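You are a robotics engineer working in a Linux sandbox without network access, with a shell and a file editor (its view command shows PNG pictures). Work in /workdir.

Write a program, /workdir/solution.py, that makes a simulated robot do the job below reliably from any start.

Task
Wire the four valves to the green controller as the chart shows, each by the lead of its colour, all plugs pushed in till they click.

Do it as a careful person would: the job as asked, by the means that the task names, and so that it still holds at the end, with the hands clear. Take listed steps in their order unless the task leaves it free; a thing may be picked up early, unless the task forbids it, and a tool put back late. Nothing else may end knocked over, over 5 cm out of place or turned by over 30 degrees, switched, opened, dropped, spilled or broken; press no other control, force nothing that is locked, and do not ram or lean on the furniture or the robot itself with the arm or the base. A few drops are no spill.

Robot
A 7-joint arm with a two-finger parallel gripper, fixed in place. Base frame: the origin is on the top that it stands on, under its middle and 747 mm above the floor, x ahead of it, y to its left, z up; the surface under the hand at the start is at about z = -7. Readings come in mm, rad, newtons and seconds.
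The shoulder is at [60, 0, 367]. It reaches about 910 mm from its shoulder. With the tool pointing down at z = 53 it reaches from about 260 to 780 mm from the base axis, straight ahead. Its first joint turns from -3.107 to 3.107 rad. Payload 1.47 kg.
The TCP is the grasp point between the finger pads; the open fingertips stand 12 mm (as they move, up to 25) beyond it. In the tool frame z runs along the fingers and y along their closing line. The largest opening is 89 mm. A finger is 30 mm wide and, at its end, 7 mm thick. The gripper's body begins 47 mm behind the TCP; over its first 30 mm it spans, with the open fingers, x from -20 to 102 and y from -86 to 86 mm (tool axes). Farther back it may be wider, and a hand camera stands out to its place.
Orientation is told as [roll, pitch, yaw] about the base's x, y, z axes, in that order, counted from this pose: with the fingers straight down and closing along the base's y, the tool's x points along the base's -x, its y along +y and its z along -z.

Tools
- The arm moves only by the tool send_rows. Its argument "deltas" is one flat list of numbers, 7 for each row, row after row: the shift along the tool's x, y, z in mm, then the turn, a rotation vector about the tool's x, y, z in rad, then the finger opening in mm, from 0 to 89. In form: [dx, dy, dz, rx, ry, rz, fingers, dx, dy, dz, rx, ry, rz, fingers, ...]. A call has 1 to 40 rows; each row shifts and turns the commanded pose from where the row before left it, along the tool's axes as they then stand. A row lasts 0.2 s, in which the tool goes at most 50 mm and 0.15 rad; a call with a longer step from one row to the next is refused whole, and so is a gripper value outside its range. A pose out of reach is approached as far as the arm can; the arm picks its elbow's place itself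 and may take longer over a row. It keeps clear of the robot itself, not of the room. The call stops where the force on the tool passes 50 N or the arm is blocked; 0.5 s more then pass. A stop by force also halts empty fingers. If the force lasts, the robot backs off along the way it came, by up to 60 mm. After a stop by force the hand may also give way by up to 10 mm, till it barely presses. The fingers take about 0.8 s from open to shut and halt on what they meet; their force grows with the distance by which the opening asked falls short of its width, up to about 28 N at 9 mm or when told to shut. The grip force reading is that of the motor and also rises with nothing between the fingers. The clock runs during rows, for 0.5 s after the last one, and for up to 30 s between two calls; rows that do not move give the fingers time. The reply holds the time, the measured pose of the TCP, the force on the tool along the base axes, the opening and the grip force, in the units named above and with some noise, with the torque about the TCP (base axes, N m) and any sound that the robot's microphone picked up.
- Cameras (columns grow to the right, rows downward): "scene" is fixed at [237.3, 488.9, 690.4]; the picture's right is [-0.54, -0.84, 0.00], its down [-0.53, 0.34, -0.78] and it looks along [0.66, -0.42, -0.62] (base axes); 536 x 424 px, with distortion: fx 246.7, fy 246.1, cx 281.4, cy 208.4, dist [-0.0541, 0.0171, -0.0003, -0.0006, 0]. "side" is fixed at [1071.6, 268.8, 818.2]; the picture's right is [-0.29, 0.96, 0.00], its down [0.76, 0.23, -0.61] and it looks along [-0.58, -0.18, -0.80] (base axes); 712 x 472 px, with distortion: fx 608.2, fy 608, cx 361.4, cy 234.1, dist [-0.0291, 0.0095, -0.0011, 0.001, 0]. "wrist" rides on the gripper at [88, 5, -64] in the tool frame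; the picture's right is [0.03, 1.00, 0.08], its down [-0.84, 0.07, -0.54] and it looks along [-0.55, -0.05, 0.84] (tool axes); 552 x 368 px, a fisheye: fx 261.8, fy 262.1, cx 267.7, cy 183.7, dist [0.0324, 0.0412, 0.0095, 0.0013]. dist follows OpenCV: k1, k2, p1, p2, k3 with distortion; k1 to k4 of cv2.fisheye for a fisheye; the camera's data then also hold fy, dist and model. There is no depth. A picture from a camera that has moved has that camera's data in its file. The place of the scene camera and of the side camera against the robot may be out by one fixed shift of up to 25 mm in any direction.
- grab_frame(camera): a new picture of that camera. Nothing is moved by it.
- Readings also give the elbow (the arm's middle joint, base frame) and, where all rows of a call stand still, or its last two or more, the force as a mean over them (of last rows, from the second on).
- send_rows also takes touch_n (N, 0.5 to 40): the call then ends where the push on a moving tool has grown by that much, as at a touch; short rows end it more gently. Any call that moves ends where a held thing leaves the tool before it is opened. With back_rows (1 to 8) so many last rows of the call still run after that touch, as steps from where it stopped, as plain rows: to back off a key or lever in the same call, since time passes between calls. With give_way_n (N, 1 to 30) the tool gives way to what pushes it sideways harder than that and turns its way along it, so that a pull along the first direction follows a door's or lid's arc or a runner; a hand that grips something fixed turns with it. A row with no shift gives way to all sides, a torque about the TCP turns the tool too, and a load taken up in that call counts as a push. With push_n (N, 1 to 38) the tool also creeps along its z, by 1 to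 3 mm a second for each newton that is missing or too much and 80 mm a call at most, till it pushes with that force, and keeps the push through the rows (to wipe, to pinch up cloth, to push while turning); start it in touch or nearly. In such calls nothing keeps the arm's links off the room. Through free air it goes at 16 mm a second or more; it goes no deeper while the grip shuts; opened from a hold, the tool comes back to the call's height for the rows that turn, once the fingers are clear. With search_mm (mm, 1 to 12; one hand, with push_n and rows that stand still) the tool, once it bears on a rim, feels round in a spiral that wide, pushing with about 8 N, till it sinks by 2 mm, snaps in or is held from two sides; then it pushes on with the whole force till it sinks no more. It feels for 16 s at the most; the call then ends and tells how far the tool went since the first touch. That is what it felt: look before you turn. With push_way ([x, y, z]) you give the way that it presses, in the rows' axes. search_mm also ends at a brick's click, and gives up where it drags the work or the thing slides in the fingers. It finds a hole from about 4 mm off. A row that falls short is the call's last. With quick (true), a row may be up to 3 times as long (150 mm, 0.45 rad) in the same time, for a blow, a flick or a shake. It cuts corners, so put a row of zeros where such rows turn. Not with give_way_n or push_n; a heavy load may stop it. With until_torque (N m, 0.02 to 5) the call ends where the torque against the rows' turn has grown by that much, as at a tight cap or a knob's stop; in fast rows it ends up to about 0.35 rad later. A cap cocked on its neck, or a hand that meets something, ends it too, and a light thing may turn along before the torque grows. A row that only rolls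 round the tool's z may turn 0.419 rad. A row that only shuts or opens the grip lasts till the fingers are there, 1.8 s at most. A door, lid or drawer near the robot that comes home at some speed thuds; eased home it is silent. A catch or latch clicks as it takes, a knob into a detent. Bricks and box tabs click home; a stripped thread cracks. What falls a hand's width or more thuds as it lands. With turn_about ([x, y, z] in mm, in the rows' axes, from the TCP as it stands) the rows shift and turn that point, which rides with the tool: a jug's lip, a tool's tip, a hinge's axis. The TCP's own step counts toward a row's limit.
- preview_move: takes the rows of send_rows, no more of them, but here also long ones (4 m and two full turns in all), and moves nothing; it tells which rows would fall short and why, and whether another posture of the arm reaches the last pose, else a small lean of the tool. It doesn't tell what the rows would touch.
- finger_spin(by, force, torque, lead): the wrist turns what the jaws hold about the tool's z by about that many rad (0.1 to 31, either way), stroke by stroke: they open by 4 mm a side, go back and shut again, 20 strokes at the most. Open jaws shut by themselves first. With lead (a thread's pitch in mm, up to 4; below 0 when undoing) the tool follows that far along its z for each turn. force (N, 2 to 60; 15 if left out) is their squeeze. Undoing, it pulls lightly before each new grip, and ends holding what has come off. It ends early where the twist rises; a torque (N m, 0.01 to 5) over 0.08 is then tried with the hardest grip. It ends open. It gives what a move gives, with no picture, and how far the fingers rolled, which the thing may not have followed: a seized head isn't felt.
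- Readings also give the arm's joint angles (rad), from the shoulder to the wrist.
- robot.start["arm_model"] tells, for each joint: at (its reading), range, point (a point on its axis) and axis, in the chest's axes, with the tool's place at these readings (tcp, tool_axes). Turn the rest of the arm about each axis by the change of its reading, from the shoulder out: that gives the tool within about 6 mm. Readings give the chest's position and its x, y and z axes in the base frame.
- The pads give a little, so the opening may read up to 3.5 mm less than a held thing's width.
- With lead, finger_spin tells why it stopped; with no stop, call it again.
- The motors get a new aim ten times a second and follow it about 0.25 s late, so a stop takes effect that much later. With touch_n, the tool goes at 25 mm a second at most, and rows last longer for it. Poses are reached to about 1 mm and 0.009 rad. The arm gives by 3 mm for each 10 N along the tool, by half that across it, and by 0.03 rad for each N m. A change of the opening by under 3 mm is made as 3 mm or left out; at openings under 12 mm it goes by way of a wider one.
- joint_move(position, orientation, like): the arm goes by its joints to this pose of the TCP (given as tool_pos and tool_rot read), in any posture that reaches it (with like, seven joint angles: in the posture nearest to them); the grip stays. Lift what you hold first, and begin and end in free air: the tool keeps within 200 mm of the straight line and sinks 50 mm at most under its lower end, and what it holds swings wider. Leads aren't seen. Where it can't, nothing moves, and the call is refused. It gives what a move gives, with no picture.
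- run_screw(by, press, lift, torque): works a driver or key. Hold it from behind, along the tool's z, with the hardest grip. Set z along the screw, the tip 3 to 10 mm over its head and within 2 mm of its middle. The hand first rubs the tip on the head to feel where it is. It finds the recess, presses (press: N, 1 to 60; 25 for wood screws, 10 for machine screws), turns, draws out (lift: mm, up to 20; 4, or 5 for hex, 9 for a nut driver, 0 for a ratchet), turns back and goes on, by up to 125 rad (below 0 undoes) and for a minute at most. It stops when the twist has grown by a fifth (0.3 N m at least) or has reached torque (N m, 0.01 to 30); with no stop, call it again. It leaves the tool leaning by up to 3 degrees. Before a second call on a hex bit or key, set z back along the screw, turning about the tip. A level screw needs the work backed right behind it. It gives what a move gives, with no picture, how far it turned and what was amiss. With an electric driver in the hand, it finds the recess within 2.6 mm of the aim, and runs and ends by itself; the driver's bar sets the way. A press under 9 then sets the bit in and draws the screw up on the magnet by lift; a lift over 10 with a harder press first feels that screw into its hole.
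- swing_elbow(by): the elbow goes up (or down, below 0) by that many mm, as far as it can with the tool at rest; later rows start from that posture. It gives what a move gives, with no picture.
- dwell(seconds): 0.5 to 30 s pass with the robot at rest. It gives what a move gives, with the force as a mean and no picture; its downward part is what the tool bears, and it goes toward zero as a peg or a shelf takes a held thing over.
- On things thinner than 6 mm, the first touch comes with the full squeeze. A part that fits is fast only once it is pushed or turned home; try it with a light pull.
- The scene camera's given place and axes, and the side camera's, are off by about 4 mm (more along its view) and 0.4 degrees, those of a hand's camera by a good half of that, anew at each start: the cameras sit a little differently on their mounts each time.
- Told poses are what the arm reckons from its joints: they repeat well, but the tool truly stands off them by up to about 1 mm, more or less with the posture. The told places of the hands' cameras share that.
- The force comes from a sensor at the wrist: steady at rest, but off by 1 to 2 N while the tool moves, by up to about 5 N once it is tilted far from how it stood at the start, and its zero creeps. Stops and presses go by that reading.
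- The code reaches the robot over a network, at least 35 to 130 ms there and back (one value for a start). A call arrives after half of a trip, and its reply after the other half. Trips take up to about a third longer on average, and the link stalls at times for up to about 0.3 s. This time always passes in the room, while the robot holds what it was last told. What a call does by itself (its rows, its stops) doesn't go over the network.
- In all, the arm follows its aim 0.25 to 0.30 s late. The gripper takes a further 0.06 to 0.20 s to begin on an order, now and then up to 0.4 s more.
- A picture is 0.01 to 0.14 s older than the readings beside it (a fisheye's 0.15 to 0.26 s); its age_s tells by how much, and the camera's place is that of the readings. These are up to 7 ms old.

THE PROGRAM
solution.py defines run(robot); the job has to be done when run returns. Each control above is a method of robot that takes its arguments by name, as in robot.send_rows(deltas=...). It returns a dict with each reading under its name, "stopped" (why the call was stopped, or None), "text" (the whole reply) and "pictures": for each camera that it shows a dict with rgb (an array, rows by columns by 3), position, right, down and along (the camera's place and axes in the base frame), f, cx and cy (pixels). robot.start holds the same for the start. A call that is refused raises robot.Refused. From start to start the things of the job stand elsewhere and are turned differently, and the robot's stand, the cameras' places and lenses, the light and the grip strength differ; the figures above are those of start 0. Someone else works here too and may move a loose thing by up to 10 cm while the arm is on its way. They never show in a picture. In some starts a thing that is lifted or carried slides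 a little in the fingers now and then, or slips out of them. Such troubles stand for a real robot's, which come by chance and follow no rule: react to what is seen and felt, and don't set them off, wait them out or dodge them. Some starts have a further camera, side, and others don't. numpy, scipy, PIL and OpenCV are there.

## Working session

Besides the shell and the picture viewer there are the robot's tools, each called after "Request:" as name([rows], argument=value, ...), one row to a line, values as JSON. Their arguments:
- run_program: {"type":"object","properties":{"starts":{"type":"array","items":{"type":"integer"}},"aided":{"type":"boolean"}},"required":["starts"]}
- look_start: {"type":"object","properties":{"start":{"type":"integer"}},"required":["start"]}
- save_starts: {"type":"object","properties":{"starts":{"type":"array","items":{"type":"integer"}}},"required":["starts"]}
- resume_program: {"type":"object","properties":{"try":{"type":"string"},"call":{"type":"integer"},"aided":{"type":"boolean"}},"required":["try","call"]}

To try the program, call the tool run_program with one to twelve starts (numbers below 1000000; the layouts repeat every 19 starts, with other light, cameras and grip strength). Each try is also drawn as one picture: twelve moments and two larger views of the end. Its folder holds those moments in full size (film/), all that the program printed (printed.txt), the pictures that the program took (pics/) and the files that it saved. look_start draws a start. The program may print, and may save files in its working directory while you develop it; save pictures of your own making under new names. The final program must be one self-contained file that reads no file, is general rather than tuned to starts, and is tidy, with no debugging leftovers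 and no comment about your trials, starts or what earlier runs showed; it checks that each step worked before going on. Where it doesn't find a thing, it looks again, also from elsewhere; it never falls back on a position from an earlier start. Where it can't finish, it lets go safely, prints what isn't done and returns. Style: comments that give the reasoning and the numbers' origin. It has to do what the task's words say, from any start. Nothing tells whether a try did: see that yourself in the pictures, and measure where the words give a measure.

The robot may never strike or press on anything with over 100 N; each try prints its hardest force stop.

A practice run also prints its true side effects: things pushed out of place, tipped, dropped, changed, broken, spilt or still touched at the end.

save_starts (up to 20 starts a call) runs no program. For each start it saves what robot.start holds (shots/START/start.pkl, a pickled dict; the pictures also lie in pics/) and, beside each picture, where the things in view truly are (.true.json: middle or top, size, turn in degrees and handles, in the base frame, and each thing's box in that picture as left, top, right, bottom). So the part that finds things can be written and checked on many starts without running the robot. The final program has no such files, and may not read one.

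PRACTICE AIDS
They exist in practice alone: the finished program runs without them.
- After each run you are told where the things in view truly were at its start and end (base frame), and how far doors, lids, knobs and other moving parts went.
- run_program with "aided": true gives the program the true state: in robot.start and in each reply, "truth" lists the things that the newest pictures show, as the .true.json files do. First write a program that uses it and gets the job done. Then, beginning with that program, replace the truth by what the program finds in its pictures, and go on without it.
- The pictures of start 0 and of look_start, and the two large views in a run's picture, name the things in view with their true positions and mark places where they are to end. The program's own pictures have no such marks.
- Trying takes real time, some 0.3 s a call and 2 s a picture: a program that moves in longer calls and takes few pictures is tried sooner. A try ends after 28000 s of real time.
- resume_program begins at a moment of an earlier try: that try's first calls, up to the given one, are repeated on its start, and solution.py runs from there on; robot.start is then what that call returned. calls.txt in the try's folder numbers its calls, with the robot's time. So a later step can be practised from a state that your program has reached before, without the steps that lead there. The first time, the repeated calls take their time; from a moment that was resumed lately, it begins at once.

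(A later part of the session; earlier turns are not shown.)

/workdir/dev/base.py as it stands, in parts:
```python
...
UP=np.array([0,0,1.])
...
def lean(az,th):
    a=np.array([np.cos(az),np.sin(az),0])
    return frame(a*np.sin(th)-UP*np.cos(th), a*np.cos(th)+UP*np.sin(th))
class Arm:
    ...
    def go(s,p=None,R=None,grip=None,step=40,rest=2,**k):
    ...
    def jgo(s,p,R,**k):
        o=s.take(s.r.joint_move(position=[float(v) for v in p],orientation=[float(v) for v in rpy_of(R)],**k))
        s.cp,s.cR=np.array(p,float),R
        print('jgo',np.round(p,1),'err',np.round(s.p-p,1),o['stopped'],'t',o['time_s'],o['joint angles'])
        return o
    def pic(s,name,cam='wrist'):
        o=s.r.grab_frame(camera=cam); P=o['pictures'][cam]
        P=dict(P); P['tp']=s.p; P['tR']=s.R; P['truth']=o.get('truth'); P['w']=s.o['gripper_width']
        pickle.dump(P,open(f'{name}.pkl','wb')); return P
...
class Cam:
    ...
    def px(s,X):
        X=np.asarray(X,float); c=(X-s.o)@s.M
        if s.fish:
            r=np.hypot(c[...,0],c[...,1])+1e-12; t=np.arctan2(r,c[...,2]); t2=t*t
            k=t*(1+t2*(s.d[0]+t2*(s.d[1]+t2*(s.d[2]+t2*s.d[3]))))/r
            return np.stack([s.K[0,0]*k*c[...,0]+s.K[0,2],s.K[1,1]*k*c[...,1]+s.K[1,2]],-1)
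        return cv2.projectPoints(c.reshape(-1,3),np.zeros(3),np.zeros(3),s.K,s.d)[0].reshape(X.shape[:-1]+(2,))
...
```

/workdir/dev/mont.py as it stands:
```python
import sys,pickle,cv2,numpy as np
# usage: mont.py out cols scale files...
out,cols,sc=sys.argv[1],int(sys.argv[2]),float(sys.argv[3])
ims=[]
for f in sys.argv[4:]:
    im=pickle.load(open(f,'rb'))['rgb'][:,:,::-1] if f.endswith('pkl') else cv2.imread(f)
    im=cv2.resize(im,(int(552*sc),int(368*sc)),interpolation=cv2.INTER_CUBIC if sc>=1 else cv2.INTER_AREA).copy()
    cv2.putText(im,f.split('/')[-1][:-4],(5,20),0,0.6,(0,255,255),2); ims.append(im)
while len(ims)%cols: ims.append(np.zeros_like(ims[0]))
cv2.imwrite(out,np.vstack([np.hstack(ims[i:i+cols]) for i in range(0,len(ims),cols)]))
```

View /tmp/m.png

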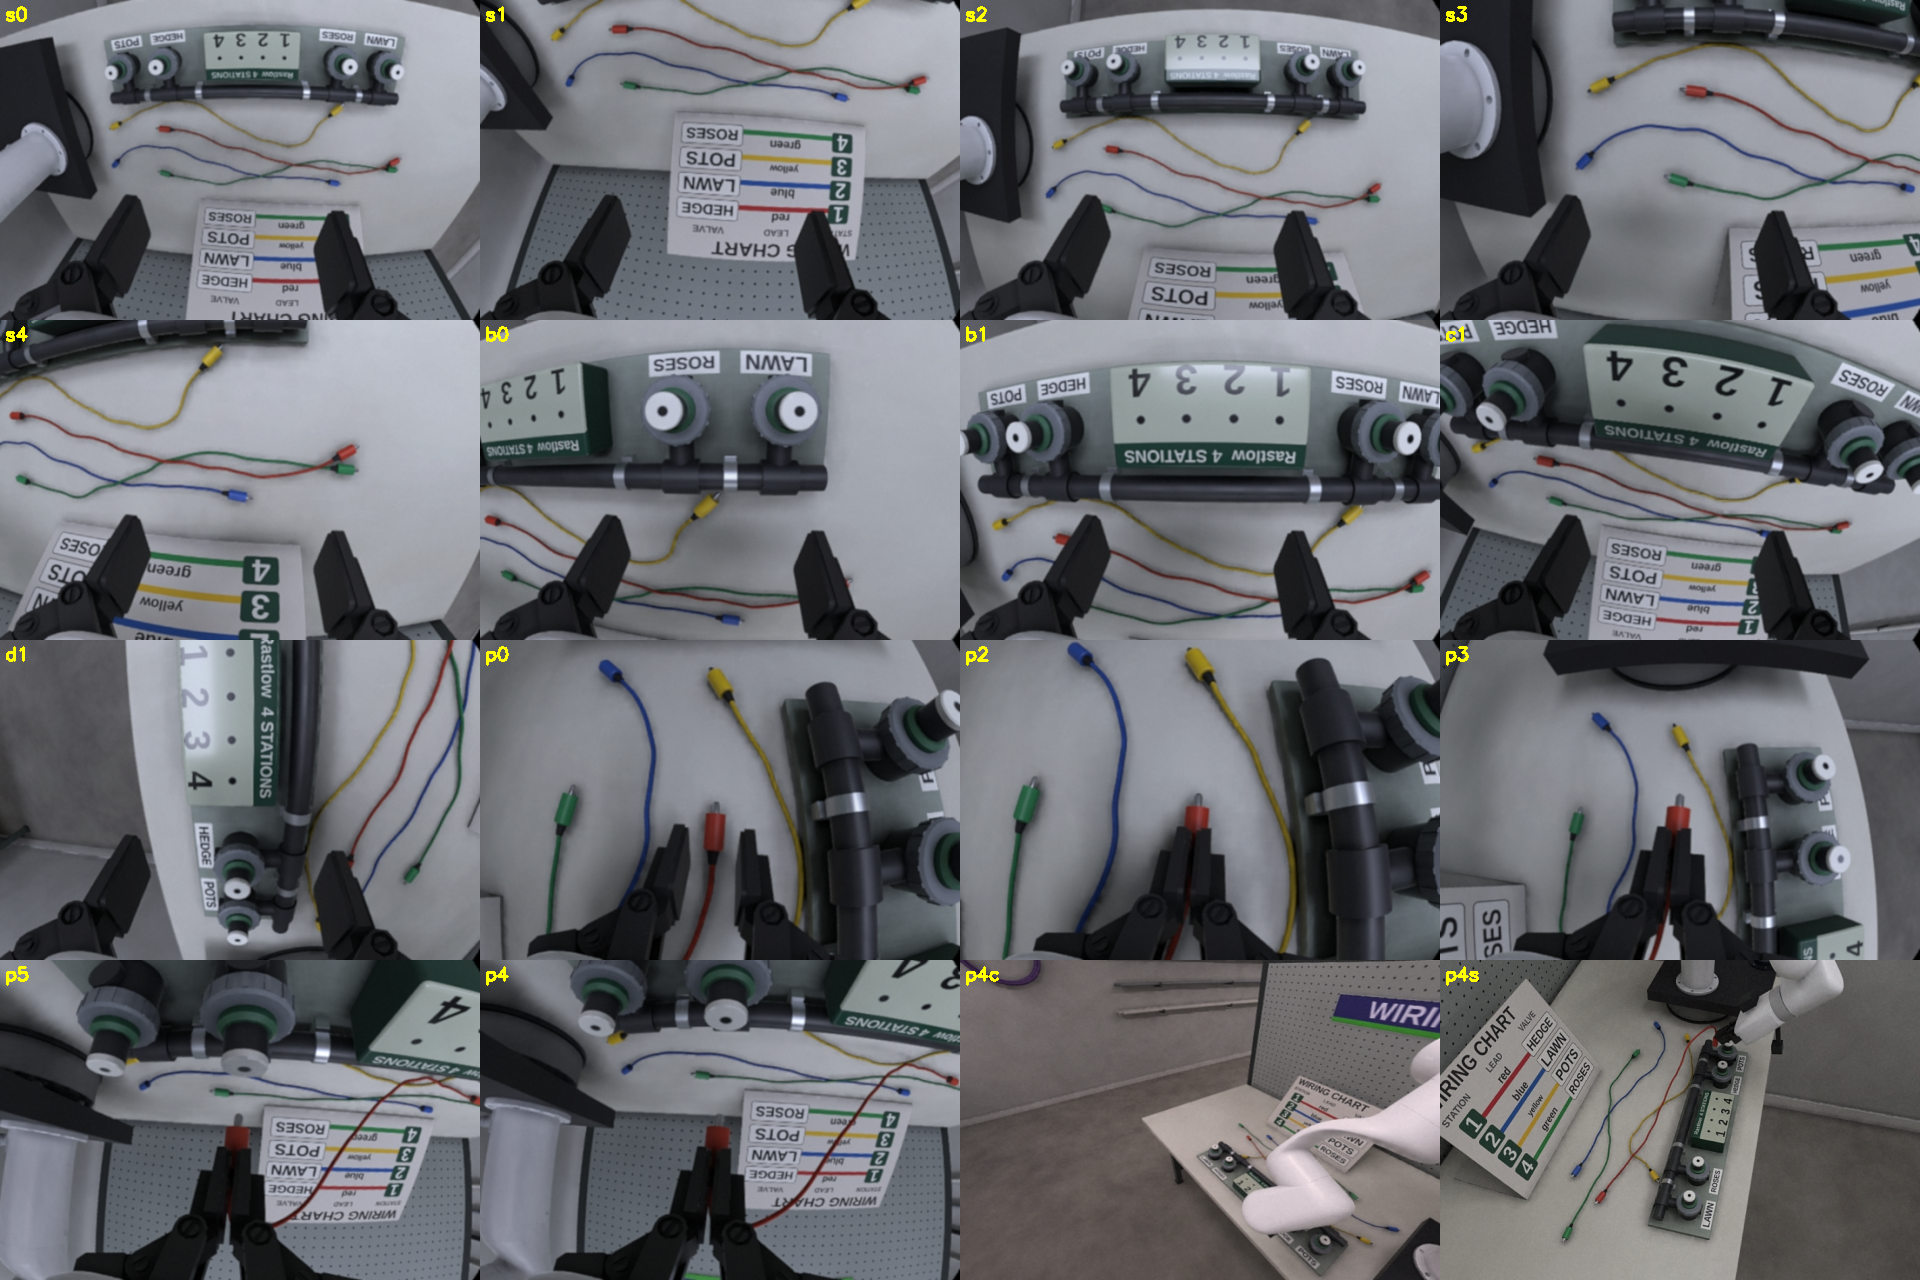

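```bash
cd /workdir; cat > dev/t3.py <<'E'
from base import *
from scipy.optimize import least_squares
names='s0 s2 b0 b1 b2 c0 c1 c2 d0 d1 d2 p3 p4'.split()
Ps={n:pickle.load(open(f'../runs/003_start0/{n}.pkl','rb')) for n in names}
S=np.array([[254.8,141.5,77],[337,147.6,77],[435,158.6,54],[468,160,54],[501,162,54],[534,163.7,54],[633.5,165,77],[712,168,77]])
def patch(c,X,half,res):
    g=np.arange(-half,half+1e-6,res); xx,yy=np.meshgrid(g,g)
    uv=c.px(np.stack([X[0]+xx,X[1]+yy,X[2]+0*xx],-1)).astype(np.float32)
    return cv2.remap(c.rgb,uv[...,0],uv[...,1],cv2.INTER_CUBIC).astype(np.float32).mean(2),xx,yy,uv
def dot(c,X):
    g,xx,yy,uv=patch(c,X,16,.5)
    if uv.min()<0 or uv[...,0].max()>551 or uv[...,1].max()>367: return
    gs=cv2.GaussianBlur(g,(0,0),2); k=np.zeros((31,31),np.uint8); cv2.circle(k,(15,15),14,1,1)
    r=(cv2.erode(gs,k)-gs); r[np.hypot(xx,yy)>8]=0
    i=np.unravel_index(r.argmax(),r.shape)
    if r[i]<12: return
    p=np.array([xx[i],yy[i]])
    for _ in range(3):
        d=np.hypot(xx-p[0],yy-p[1]); bg=np.median(g[(d>5.5)&(d<7.5)]); w=np.clip(bg-g-0.3*r[i],0,0.4*r[i])*(d<5.5)
        p=np.array([(w*xx).sum(),(w*yy).sum()])/w.sum()
    return c.px(X+[*p,0])
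for it in range(2):
    obs=[(n,j,dot(Cam(P),S[j])) for n,P in Ps.items() for j in range(8)]; obs=[o for o in obs if o[2] is not None]
    for cal in (0,1):
        def res(v,ret=False):
            r=[]
            for n,j,uv in obs:
                c=Cam(Ps[n]); R=Ps[n]['tR']
                c.o=c.o+cal*R@v[24:27]; c.M=R@Rot.from_rotvec(cal*v[27:30]).as_matrix()@R.T@c.M
                r+=list((c.px(v[3*j:3*j+3])-uv)/.4)
            return np.r_[r,v[24:27]/2.5,v[27:30]/.004]
        f=least_squares(res,np.r_[S.ravel(),np.zeros(6)],x_scale=np.r_[np.ones(27),[.002]*3])
        if it: print(cal,len(obs),np.sqrt(np.mean(f.fun[:-6]**2))*.4,f.x[24:].round(4));print(f.x[:24].reshape(8,3).round(1))
    S=f.x[:24].reshape(8,3)
for n in names: print(n,[(j,*np.round(f.fun[2*i:2*i+2]*.4,1).tolist()) for i,(m,j,_) in enumerate(obs) if m==n])
E
cd dev; python t3.py
```

```text
0 67 1.6655272571006898 [0. 0. 0. 0. 0. 0.]
[[254.  143.3  73.7]
 [338.5 148.8  74.9]
 [436.2 159.7  51.4]
 [469.6 161.8  51.5]
 [503.  163.4  52.2]
 [535.7 165.7  51.9]
 [634.4 166.5  76. ]
 [718.4 171.7  74.4]]
1 67 0.2846324912397197 [-3.0616 -0.4381  2.9666  0.0004 -0.0006 -0.0002]
[[255.2 141.8  74.4]
 [338.2 146.8  74.6]
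 [435.8 157.2  50.6]
 [469.  159.2  50.5]
 [502.3 161.2  50.7]
 [535.5 163.2  50.7]
 [633.6 164.4  74.9]
 [716.7 169.2  74.4]]
s0 [(0, -0.1, -0.0), (1, -0.1, 0.0), (2, 0.0, -0.0), (3, 0.1, -0.0), (4, 0.2, -0.0), (5, 0.2, -0.1), (6, 0.2, 0.0), (7, -0.0, 0.1)]
s2 [(0, 0.2, -0.2), (1, 0.3, -0.2), (2, 0.4, 0.4), (3, 0.4, 0.6), (4, 0.5, 0.6), (5, 0.6, 0.5), (6, 0.4, -0.2), (7, 0.3, 0.1)]
b0 [(2, -0.4, -0.0), (3, -0.3, -0.0), (4, -0.3, -0.1), (5, -0.2, -0.1), (6, -0.1, -0.2), (7, 0.0, -0.1)]
b1 [(1, 0.2, 0.4), (2, 0.4, 0.3), (3, 0.4, 0.3), (4, 0.5, 0.2), (5, 0.4, 0.1), (6, 0.2, 0.1)]
b2 [(0, -0.1, -0.2), (1, -0.4, -0.3), (2, -0.4, -0.2), (3, -0.5, -0.3), (4, -0.3, -0.3)]
c0 [(0, 0.1, 0.2), (1, 0.2, 0.3), (2, 0.0, 0.2), (3, -0.0, 0.1), (4, 0.1, 0.2)]
c1 [(1, -0.1, -0.4), (2, -0.3, -0.6), (3, -0.3, -0.7), (4, -0.3, -0.6), (5, -0.4, -0.7), (6, -0.8, -0.7)]
c2 [(3, -0.3, 0.3), (4, -0.3, 0.4), (5, -0.2, 0.3), (6, -0.0, 0.5), (7, -0.1, -0.1)]
d0 [(2, 0.0, 0.1), (3, 0.1, 0.0), (4, 0.0, 0.0), (5, -0.0, 0.0), (6, -0.4, -0.1)]
d1 [(0, 0.1, -0.3), (1, 0.1, -0.1), (2, 0.1, 0.0), (3, 0.0, -0.0), (4, -0.1, -0.1)]
d2 [(0, -0.0, 0.1), (1, -0.1, 0.3)]
p3 [(0, -0.1, -0.2), (1, -0.1, -0.2)]
p4 [(0, 0.1, 0.0), (1, 0.3, 0.2), (2, 0.3, 0.3), (3, 0.3, 0.3)]
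```

```bash
cd /workdir; cat dev/base.py > solution.py; cat >> solution.py <<'E'
def run(robot):
    A=Arm(robot); d=np.radians
    A.go([450,100,350])
    A.jgo([480,120,350],lean(d(90),0),like=[0.3,0.3,0,1.9,0,1.2,-1.2])
    for name,c,az,sock,th,mode in (('red',[307,6,0],176,[338.2,146.8,74.6],57,0),('green',[293,-112,0],166,[435.8,157.2,50.6],57,1),('blue',[701,-108,0],-9,[716.7,169.2,74.4],57,2)):
        A.go([450,50,200],lean(d(90),d(10)))
        R=lean(d(az),d(th)); a=np.array([np.cos(d(az)),np.sin(d(az)),0])
        front=np.array(c)+7.5*a
        low=front-(30*np.cos(d(th))+1.5)*a; low[2]=-7
        tcp=low-R@[-15,0,25]
        A.go(tcp+[0,0,100],R,grip=26)
        A.go(tcp+[0,0,25]); A.pic(name+'0')
        A.go(tcp+[0,0,5]);
        A.go(tcp-[0,0,5],step=1,touch_n=4); z=A.p[2]
        A.go([*tcp[:2],z+1]); A.go(grip=0); A.pic(name+'1')
        tip=A.R.T@(front+9*a-A.p); print('tip',tip)
        A.go(A.cp+[0,0,140]); A.pic(name+'2')
        R=lean(d(90 if mode<2 else 125),d(th-90))
        at=np.array(sock)-R@tip
        A.go(at+[0,0,50],R); A.go(at+[0,0,4]); A.pic(name+'3')
        T=lambda:print([(t['centre'],t['tilt']) for t in A.o['truth'] if name+' plug' in t['name']]);T()
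        if mode==0:
            for i in range(22):
                A.go(at+[0,0,2-i],rest=1); T()
                if A.o['ft_force'][2]>36: break
        else:
            A.go(push_n=30,search_mm=4,push_way=[float(v) for v in R.T@-UP]); T()
            A.go(push_n=36,push_way=[float(v) for v in R.T@-UP]); T()
        A.pic(name+'4')
        A.go(grip=24); T(); A.pic(name+'5')
        A.go(A.cp-60*R[:,2]); A.pic(name+'6'); T(); A.pic(name+'7','side')
        A.go(A.cp+[0,0,100])
E
```

```text
(no output)
```

Request:
run_program(starts=[0], aided=true)

```text
start 0: the program ran to its end; ended at 141 s after 91 calls; force stops 0; side effects: none; picture: runs/004_start0/film.png
truly, at the start (base frame, mm): red lead middle [576.0, -49.0, -3.0]; red plug middle [839.0, -35.0, 0.0], turned -64.0 degrees; red plug middle [308.0, 5.0, 0.0], turned 86.0 degrees; blue lead middle [423.0, -77.0, -5.0]; blue plug middle [701.0, -108.0, 0.0], turned -100.0 degrees; blue plug middle [161.0, -98.0, 0.0], turned 141.0 degrees; yellow lead middle [440.0, 25.0, -5.0]; yellow plug middle [659.0, 73.0, 0.0], turned -41.0 degrees; yellow plug middle [188.0, 8.0, 0.0], turned 117.0 degrees; green lead middle [566.0, -89.0, -4.0]; green plug middle [842.0, -60.0, 0.0], turned -26.0 degrees; green plug middle [293.0, -112.0, 0.0], turned -104.0 degrees; wiring chart middle [587.0, -279.0, 125.0], turned -179.0 degrees
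truly, at the end (base frame, mm): red lead middle [520.0, 118.0, 53.0]; red plug middle [734.0, -18.0, 0.0], turned -118.0 degrees; red plug middle [338.0, 147.0, 82.0], turned 69.0 degrees; blue lead middle [423.0, -77.0, -5.0]; blue plug middle [701.0, -108.0, 0.0], turned -98.0 degrees; blue plug middle [161.0, -98.0, 0.0], turned -46.0 degrees; yellow lead middle [440.0, 25.0, -4.0]; yellow plug middle [659.0, 73.0, 0.0], turned -41.0 degrees; yellow plug middle [187.0, 8.0, 0.0], turned 115.0 degrees; green lead middle [571.0, 18.0, 42.0]; green plug middle [816.0, -64.0, 0.0], turned 84.0 degrees; green plug middle [435.0, 157.0, 60.0], turned 92.0 degrees
rr [ 6.   9.4 21.1] [-0.084 -0.021  0.024] F [0.4, 0.5, 0.7] w 26.4 0.1 t 103.4 [ 0.31  0.66 -0.45  1.97  3.06  0.46 -2.87] []
go [ 678.1 -104.4   44.2] err [ 7.4  3.5 21.6] [-0.084 -0.017  0.023] F [0.2, 0.4, 0.7] w 26.4 0.1 t 104.8 [ 0.48  0.96 -0.62  1.91  3.06  0.59 -2.62] []
go [ 678.1 -104.4   24.2] err [ 7.8  1.7 21.7] [-0.084 -0.015  0.023] F [0.0, 0.6, 0.6] w 26.4 0.1 t 106.1 [ 0.6   1.1  -0.74  1.88  3.06  0.63 -2.44] []
go [ 678.1 -104.4   14.2] err [ 7.4  1.3 22.4] [-0.084 -0.017  0.023] F [0.3, 0.4, 0.7] w 26.4 0.0 t 108.7 [ 0.68  1.2  -0.81  1.88  3.06  0.64 -2.3 ] []
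go [ 678.1 -104.4   37.6] err [ 6.8  2.9 22.1] [-0.084 -0.017  0.021] F [0.8, 0.5, 0.3] w 26.4 0.1 t 109.9 [ 0.7   1.14 -0.84  1.92  3.02  0.63 -2.29] []
go [ 678.1 -104.4   37.6] err [ 6.8  2.9 22. ] [-0.084 -0.017  0.021] F [0.3, 0.6, 0.5] w 0.0 22.7 t 111.5 [ 0.7   1.14 -0.84  1.92  3.02  0.63 -2.29] []
tip [-33.74505261  -0.2364147   59.54325772]
go [ 678.1 -104.4  177.6] err [ 4.4 14.3 22. ] [-0.084 -0.017  0.021] F [0.4, 0.8, 0.5] w 0.0 22.6 t 113.4 [ 0.83  0.78 -0.97  2.02  2.75  0.43 -2.25] []
go [682.1 219.1 156. ] err [-2.8 11.2 -5.2] [-0.088 -0.019  0.025] F [0.3, 0.2, 0.7] w 0.0 22.7 t 118.5 [ 1.21  1.21 -1.03  1.4   0.35  0.89 -1.8 ] []
go [682.1 219.1 110. ] err [-1.9  7.8 -4.6] [-0.087 -0.02   0.023] F [0.3, 0.4, 0.3] w 0.0 23.2 t 119.9 [ 1.19  1.29 -1.    1.39  0.4   0.84 -1.78] []
[([701.0, -108.0, 0.0], 90), ([161.0, -98.0, 0.0], 90)]
go [682.1 219.1 110. ] err [  1.8  10.4 -78.9] [-0.077 -0.018  0.031] F [-2.9, 5.4, 7.7] w 0.0 22.5 t 134.2 [ 1.1   1.4  -0.9   1.29  0.36  0.77 -1.7 ] ['the tool went since the first touch: [2.1, 8.9, -1.4]']
[([701.0, -108.0, 0.0], 90), ([161.0, -98.0, 0.0], 90)]
go [683.9 229.5  31.1] err [ 0.8  0.2 -0.4] [-0.077 -0.022  0.031] F [-5.2, 5.3, 15.7] w 0.0 22.9 t 135.0 [ 1.1   1.4  -0.9   1.28  0.36  0.76 -1.69] []
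[([701.0, -108.0, 0.0], 90), ([161.0, -98.0, 0.0], 90)]
go [684.7 229.7  30.7] err [-0.5  2.1  1.7] [-0.076 -0.023  0.032] F [0.0, 2.0, 3.1] w 24.1 0.0 t 137.5 [ 1.1   1.4  -0.9   1.28  0.35  0.76 -1.69] []
[([701.0, -108.0, 0.0], 90), ([161.0, -98.0, 0.0], 90)]
go [666.  256.5  81. ] err [ -2.1  -4.3 -13.8] [-0.084 -0.017  0.024] F [0.2, 0.0, 0.4] w 24.1 0.0 t 139.0 [ 1.18  1.32 -0.92  1.35  0.32  0.82 -1.67] []
[([701.0, -108.0, 0.0], 90), ([161.0, -98.0, 0.0], 90)]
go [666.  256.5 181. ] err [ -4.2   3.7 -13.7] [-0.084 -0.017  0.024] F [0.4, 0.3, 0.3] w 24.1 0.0 t 140.8 [ 1.25  1.16 -1.01  1.39  0.29  0.95 -1.74] []
```

```bash
cd /workdir/runs/004*; cat printed.txt | sed -E 's/ t [0-9.]+ \[[^]]*\]//; s/ +/ /g' | cut -c1-420 | awk '/^\[\(/{printf " %s",$0;next}{printf "\n%s",$0}' | sed -n '7,200p'; python ../../dev/mont.py /tmp/m.png 4 0.8 red[1346].pkl green[1346].pkl blue[3467].pkl
```

```text
go [330.1 4.4 24.2] err [-0.7 0. -0.1] [-0.001 0.002 0. ] F [-0.3, -0.2, 0.1] w 25.7 0.1 []
go [330.1 4.4 14.2] err [0. 0.2 5. ] [-0.001 0.003 -0.001] F [-0.6, -0.1, 0.6] w 25.7 0.0 ["stopped in row 8: the force on the tool changed by as much as was asked; the commanded pose now lies on the row's line, as far along as the tool got"]
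go [330.1 4.4 20.2] err [-0.1 0.6 -0.1] [-0.001 0.002 0.001] F [-0.6, -0.1, 0.0] w 25.7 0.1 []
go [330.1 4.4 20.2] err [-0.1 0.5 -0.2] [-0.001 0.002 0.001] F [-0.4, 0.0, 0.2] w 13.5 27.1 []
tip [ 4.65553087 -0.42183831 44.04873845]
go [330.1 4.4 160.2] err [ 0.3 -0.6 0.3] [-0.001 0.003 0. ] F [-0.5, -0.3, 0.0] w 13.5 28.1 []
go [338.6 166.9 164.1] err [ 0.2 -0.4 0. ] [-0. -0.003 0.006] F [0.5, 0.1, 0.2] w 13.5 27.5 []
go [338.6 166.9 118.1] err [ 0.3 -0.2 -0.3] [-0. -0.003 0.006] F [0.0, 0.0, -0.2] w 13.5 27.9 [] [([739.0, -25.0, 0.0], 90), ([339.0, 146.0, 96.0], 1)]
go [338.6 166.9 116.1] err [ 0.6 -0.2 -0.1] [-0. -0.003 0.006] F [0.2, -0.1, 0.1] w 13.5 28.1 [] [([739.0, -25.0, 0.0], 90), ([339.0, 146.0, 94.0], 1)]
go [338.6 166.9 115.1] err [ 0.4 -0.1 -0.2] [-0. -0.003 0.006] F [0.0, 0.1, 0.3] w 13.5 28.0 [] [([739.0, -25.0, 0.0], 90), ([339.0, 146.0, 93.0], 1)]
go [338.6 166.9 114.1] err [ 0.3 -0.3 -0.3] [-0. -0.003 0.006] F [0.1, 0.1, 0.1] w 13.5 28.2 [] [([739.0, -25.0, 0.0], 90), ([339.0, 146.0, 92.0], 1)]
go [338.6 166.9 113.1] err [ 0.4 -0.3 0.8] [-0. -0.003 0.006] F [0.2, 0.2, 0.1] w 13.5 27.6 [] [([739.0, -25.0, 0.0], 90), ([339.0, 146.0, 92.0], 1)]
go [338.6 166.9 112.1] err [ 0.2 -0.5 0.4] [-0. -0.003 0.006] F [-0.2, 0.0, 0.2] w 13.5 28.0 [] [([739.0, -25.0, 0.0], 90), ([339.0, 146.0, 91.0], 1)]
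go [338.6 166.9 111.1] err [-0.3 -0.5 0.2] [-0. -0.002 0.007] F [-1.5, -0.4, 0.6] w 13.5 28.1 [] [([739.0, -25.0, 0.0], 90), ([338.0, 146.0, 90.0], 2)]
go [338.6 166.9 110.1] err [-0.4 -0.5 1. ] [-0.002 -0.002 0.005] F [-1.7, -0.5, 3.2] w 13.5 28.1 [] [([739.0, -25.0, 0.0], 90), ([338.0, 146.0, 90.0], 2)]
go [338.6 166.9 109.1] err [-0.4 -0.4 1.2] [-0.004 -0.002 0.005] F [-2.0, -0.5, 4.4] w 13.5 28.2 [] [([739.0, -25.0, 0.0], 90), ([338.0, 146.0, 89.0], 2)]
go [338.6 166.9 108.1] err [-0.4 -0.4 2.2] [-0.004 -0.002 0.005] F [-2.0, -0.7, 4.2] w 13.5 27.9 [] [([739.0, -25.0, 0.0], 90), ([338.0, 146.0, 89.0], 2)]
go [338.6 166.9 107.1] err [-0.5 -0.4 2.8] [-0.005 -0.002 0.005] F [-2.4, -0.8, 5.7] w 13.5 28.0 [] [([739.0, -25.0, 0.0], 90), ([338.0, 146.0, 89.0], 2)]
go [338.6 166.9 106.1] err [-0.3 -0.4 3.3] [-0.007 -0.002 0.005] F [-3.0, -0.9, 8.1] w 13.5 27.6 [] [([739.0, -25.0, 0.0], 90), ([338.0, 146.0, 88.0], 2)]
go [338.6 166.9 105.1] err [-0.2 -0.3 3.6] [-0.009 -0.002 0.005] F [-3.2, -1.4, 9.9] w 13.5 27.8 [] [([739.0, -25.0, 0.0], 90), ([338.0, 146.0, 87.0], 2)]
go [338.6 166.9 104.1] err [-0.2 -0.3 4.3] [-0.011 -0.002 0.005] F [-3.4, -1.7, 11.6] w 13.5 28.6 [] [([739.0, -25.0, 0.0], 90), ([338.0, 146.0, 87.0], 2)]
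go [338.6 166.9 103.1] err [-0.2 -0.2 5.2] [-0.011 -0.002 0.005] F [-3.9, -1.8, 12.4] w 13.5 27.9 [] [([739.0, -25.0, 0.0], 90), ([338.0, 146.0, 87.0], 2)]
go [338.6 166.9 102.1] err [-0.1 0. 5.4] [-0.011 0.002 0.004] F [-5.4, -0.9, 13.7] w 13.5 27.9 [] [([739.0, -25.0, 0.0], 90), ([338.0, 146.0, 86.0], 2)]
go [338.6 166.9 101.1] err [-0.1 0.1 6.3] [-0.014 -0.002 0.005] F [-4.1, -2.1, 15.0] w 13.5 28.4 [] [([739.0, -25.0, 0.0], 90), ([338.0, 146.0, 86.0], 2)]
go [338.6 166.9 100.1] err [ 0.2 -0.1 5.3] [-0.012 0.002 0.004] F [-5.0, -1.0, 13.4] w 13.5 28.0 [] [([739.0, -25.0, 0.0], 90), ([338.0, 146.0, 84.0], 2)]
go [338.6 166.9 99.1] err [-0.1 -0.1 5.7] [-0.012 0.004 0.001] F [-3.3, -2.0, 14.1] w 13.5 28.3 [] [([739.0, -26.0, 0.0], 90), ([338.0, 146.0, 84.0], 2)]
go [338.6 166.9 98.1] err [0.1 0.1 5.6] [-0.012 0.002 0.002] F [-3.3, -2.1, 13.8] w 13.5 27.5 ['heard: snap'] [([739.0, -26.0, 0.0], 90), ([338.0, 147.0, 83.0], 2)]
go [338.6 166.9 97.1] err [0.1 0.1 6.1] [-0.012 0.002 0.002] F [-3.4, -2.2, 14.3] w 13.5 27.4 [] [([739.0, -26.0, 0.0], 90), ([338.0, 147.0, 82.0], 2)]
go [338.6 166.9 96.1] err [-0. 0.1 7.1] [-0.015 0.004 0.001] F [-6.1, -1.4, 18.7] w 13.5 28.3 [] [([739.0, -26.0, 0.0], 90), ([338.0, 147.0, 82.0], 2)]
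go [338.6 166.9 95.1] err [-0. 0.4 7.8] [-0.015 0.004 0.001] F [-6.9, -1.5, 20.8] w 13.5 28.2 [] [([739.0, -26.0, 0.0], 90), ([338.0, 147.0, 82.0], 1)]
go [338.6 166.9 95.1] err [-0.1 0.4 7.8] [-0.016 0.006 -0. ] F [0.2, 0.0, 0.3] w 23.8 0.1 [] [([739.0, -25.0, 0.0], 90), ([338.0, 147.0, 82.0], 1)]
go [338.6 199.6 145.4] err [-0.1 -0.8 1. ] [0.004 0.003 0. ] F [-0.1, 0.0, 0.2] w 23.8 0.0 [] [([739.0, -25.0, 0.0], 90), ([338.0, 147.0, 82.0], 1)]
go [338.6 199.6 245.4] err [-0.2 -0.6 1.7] [0.004 0.003 0. ] F [-0.3, -0.1, 0.2] w 23.8 0.1 []
go [450. 50. 200.] err [ 0.9 -1. 1.3] [-0.001 -0.004 0.003] F [-0.1, -0.3, 0.4] w 23.8 0.1 []
go [ 315.4 -117.6 119.2] err [ 1.2 -1.2 1. ] [-0.001 -0.005 0. ] F [-0.7, 0.1, 0.3] w 26.7 0.1 []
go [ 315.4 -117.6 44.2] err [ 0.8 -0.5 1. ] [ 0.002 0.001 -0. ] F [-0.8, -0.2, 0.3] w 26.7 0.0 []
go [ 315.4 -117.6 24.2] err [ 1.1 -0.8 1.3] [ 0.002 -0. 0.001] F [-0.7, -0.2, 0.2] w 26.7 0.1 []
go [ 315.4 -117.6 14.2] err [ 1.4 -1.2 5.2] [ 0.002 0.002 -0. ] F [-0.6, 0.0, 0.6] w 26.4 0.0 ["stopped in row 9: the force on the tool changed by as much as was asked; the commanded pose now lies on the row's line, as far along as the tool got"]
go [ 315.4 -117.6 20.4] err [-0.3 0.2 -0.3] [ 0.002 -0. -0. ] F [-0.4, -0.5, 0.4] w 26.4 0.1 []
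go [ 315.4 -117.6 20.4] err [-0.3 0.2 -0.3] [ 0.002 -0. -0. ] F [-0.5, -0.1, 0.1] w 13.5 27.9 []
tip [ 4.51271133 -0.15100576 43.86558775]
go [ 315.4 -117.6 160.4] err [ 0.1 0.3 -0.2] [0.002 0.002 0.001] F [-0.3, -0.3, 0.2] w 13.5 27.6 []
go [436. 177.3 139.8] err [-0.9 0.2 -0. ] [-0.003 -0.004 0.005] F [0.2, -0.1, 0.4] w 13.5 28.1 []
go [436. 177.3 93.8] err [-0.6 -0. -0. ] [-0.001 -0.003 0.004] F [-0.1, -0.2, 0.4] w 13.5 27.7 [] [([816.0, -64.0, 0.0], 90), ([435.0, 157.0, 71.0], 1)]
go [436. 177.3 93.8] err [ -1.8 0.4 -13.1] [-0.086 -0.018 0.025] F [-0.4, -0.3, 2.8] w 13.5 27.8 ['the tool went since the first touch: [-1.6, -0.2, -5.6]', 'heard: snap', 'stopped in row 1: it sank and bears again, or is held from two sides; the commanded pose is now the measured one'] [([816.0, -65.0, 0.0], 90), ([435.0, 157.0, 60.0], 3)]
go [434.2 177.7 80.7] err [ 0.2 0.3 -0.2] [-0.094 -0.016 0.023] F [-4.5, -2.5, 17.8] w 13.5 27.7 [] [([816.0, -64.0, 0.0], 90), ([435.0, 157.0, 60.0], 2)]
go [434.4 178. 80.5] err [-0.1 -0.1 0.1] [-0.091 -0.016 0.025] F [0.5, 0.1, 0.7] w 23.8 0.1 [] [([816.0, -64.0, 0.0], 90), ([435.0, 157.0, 60.0], 2)]
go [434.4 210.7 130.8] err [-2. 3.5 -9.2] [-0.084 -0.02 0.025] F [0.2, 0.2, 0.2] w 23.8 0.1 [] [([816.0, -64.0, 0.0], 90), ([435.0, 157.0, 60.0], 2)]
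go [434.4 210.7 230.8] err [-4. 11.6 -9.6] [-0.084 -0.02 0.025] F [0.3, 0.2, 0.1] w 23.8 0.1 []
go [450. 50. 200.] err [0.7 9.7 4.7] [-0.083 -0.017 0.028] F [0.0, 0.5, 0.5] w 23.8 0.0 []
go [ 678.1 -104.4 119.2] err [ 6. 9.4 21.1] [-0.084 -0.021 0.024] F [0.4, 0.5, 0.7] w 26.4 0.1 []
go [ 678.1 -104.4 44.2] err [ 7.4 3.5 21.6] [-0.084 -0.017 0.023] F [0.2, 0.4, 0.7] w 26.4 0.1 []
go [ 678.1 -104.4 24.2] err [ 7.8 1.7 21.7] [-0.084 -0.015 0.023] F [0.0, 0.6, 0.6] w 26.4 0.1 []
go [ 678.1 -104.4 14.2] err [ 7.4 1.3 22.4] [-0.084 -0.017 0.023] F [0.3, 0.4, 0.7] w 26.4 0.0 []
go [ 678.1 -104.4 37.6] err [ 6.8 2.9 22.1] [-0.084 -0.017 0.021] F [0.8, 0.5, 0.3] w 26.4 0.1 []
go [ 678.1 -104.4 37.6] err [ 6.8 2.9 22. ] [-0.084 -0.017 0.021] F [0.3, 0.6, 0.5] w 0.0 22.7 []
tip [-33.74505261 -0.2364147 59.54325772]
go [ 678.1 -104.4 177.6] err [ 4.4 14.3 22. ] [-0.084 -0.017 0.021] F [0.4, 0.8, 0.5] w 0.0 22.6 []
go [682.1 219.1 156. ] err [-2.8 11.2 -5.2] [-0.088 -0.019 0.025] F [0.3, 0.2, 0.7] w 0.0 22.7 []
go [682.1 219.1 110. ] err [-1.9 7.8 -4.6] [-0.087 -0.02 0.023] F [0.3, 0.4, 0.3] w 0.0 23.2 [] [([701.0, -108.0, 0.0], 90), ([161.0, -98.0, 0.0], 90)]
go [682.1 219.1 110. ] err [ 1.8 10.4 -78.9] [-0.077 -0.018 0.031] F [-2.9, 5.4, 7.7] w 0.0 22.5 ['the tool went since the first touch: [2.1, 8.9, -1.4]'] [([701.0, -108.0, 0.0], 90), ([161.0, -98.0, 0.0], 90)]
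go [683.9 229.5 31.1] err [ 0.8 0.2 -0.4] [-0.077 -0.022 0.031] F [-5.2, 5.3, 15.7] w 0.0 22.9 [] [([701.0, -108.0, 0.0], 90), ([161.0, -98.0, 0.0], 90)]
go [684.7 229.7 30.7] err [-0.5 2.1 1.7] [-0.076 -0.023 0.032] F [0.0, 2.0, 3.1] w 24.1 0.0 [] [([701.0, -108.0, 0.0], 90), ([161.0, -98.0, 0.0], 90)]
go [666. 256.5 81. ] err [ -2.1 -4.3 -13.8] [-0.084 -0.017 0.024] F [0.2, 0.0, 0.4] w 24.1 0.0 [] [([701.0, -108.0, 0.0], 90), ([161.0, -98.0, 0.0], 90)]
go [666. 256.5 181. ] err [ -4.2 3.7 -13.7] [-0.084 -0.017 0.024] F [0.4, 0.3, 0.3] w 24.1 0.0 []
```

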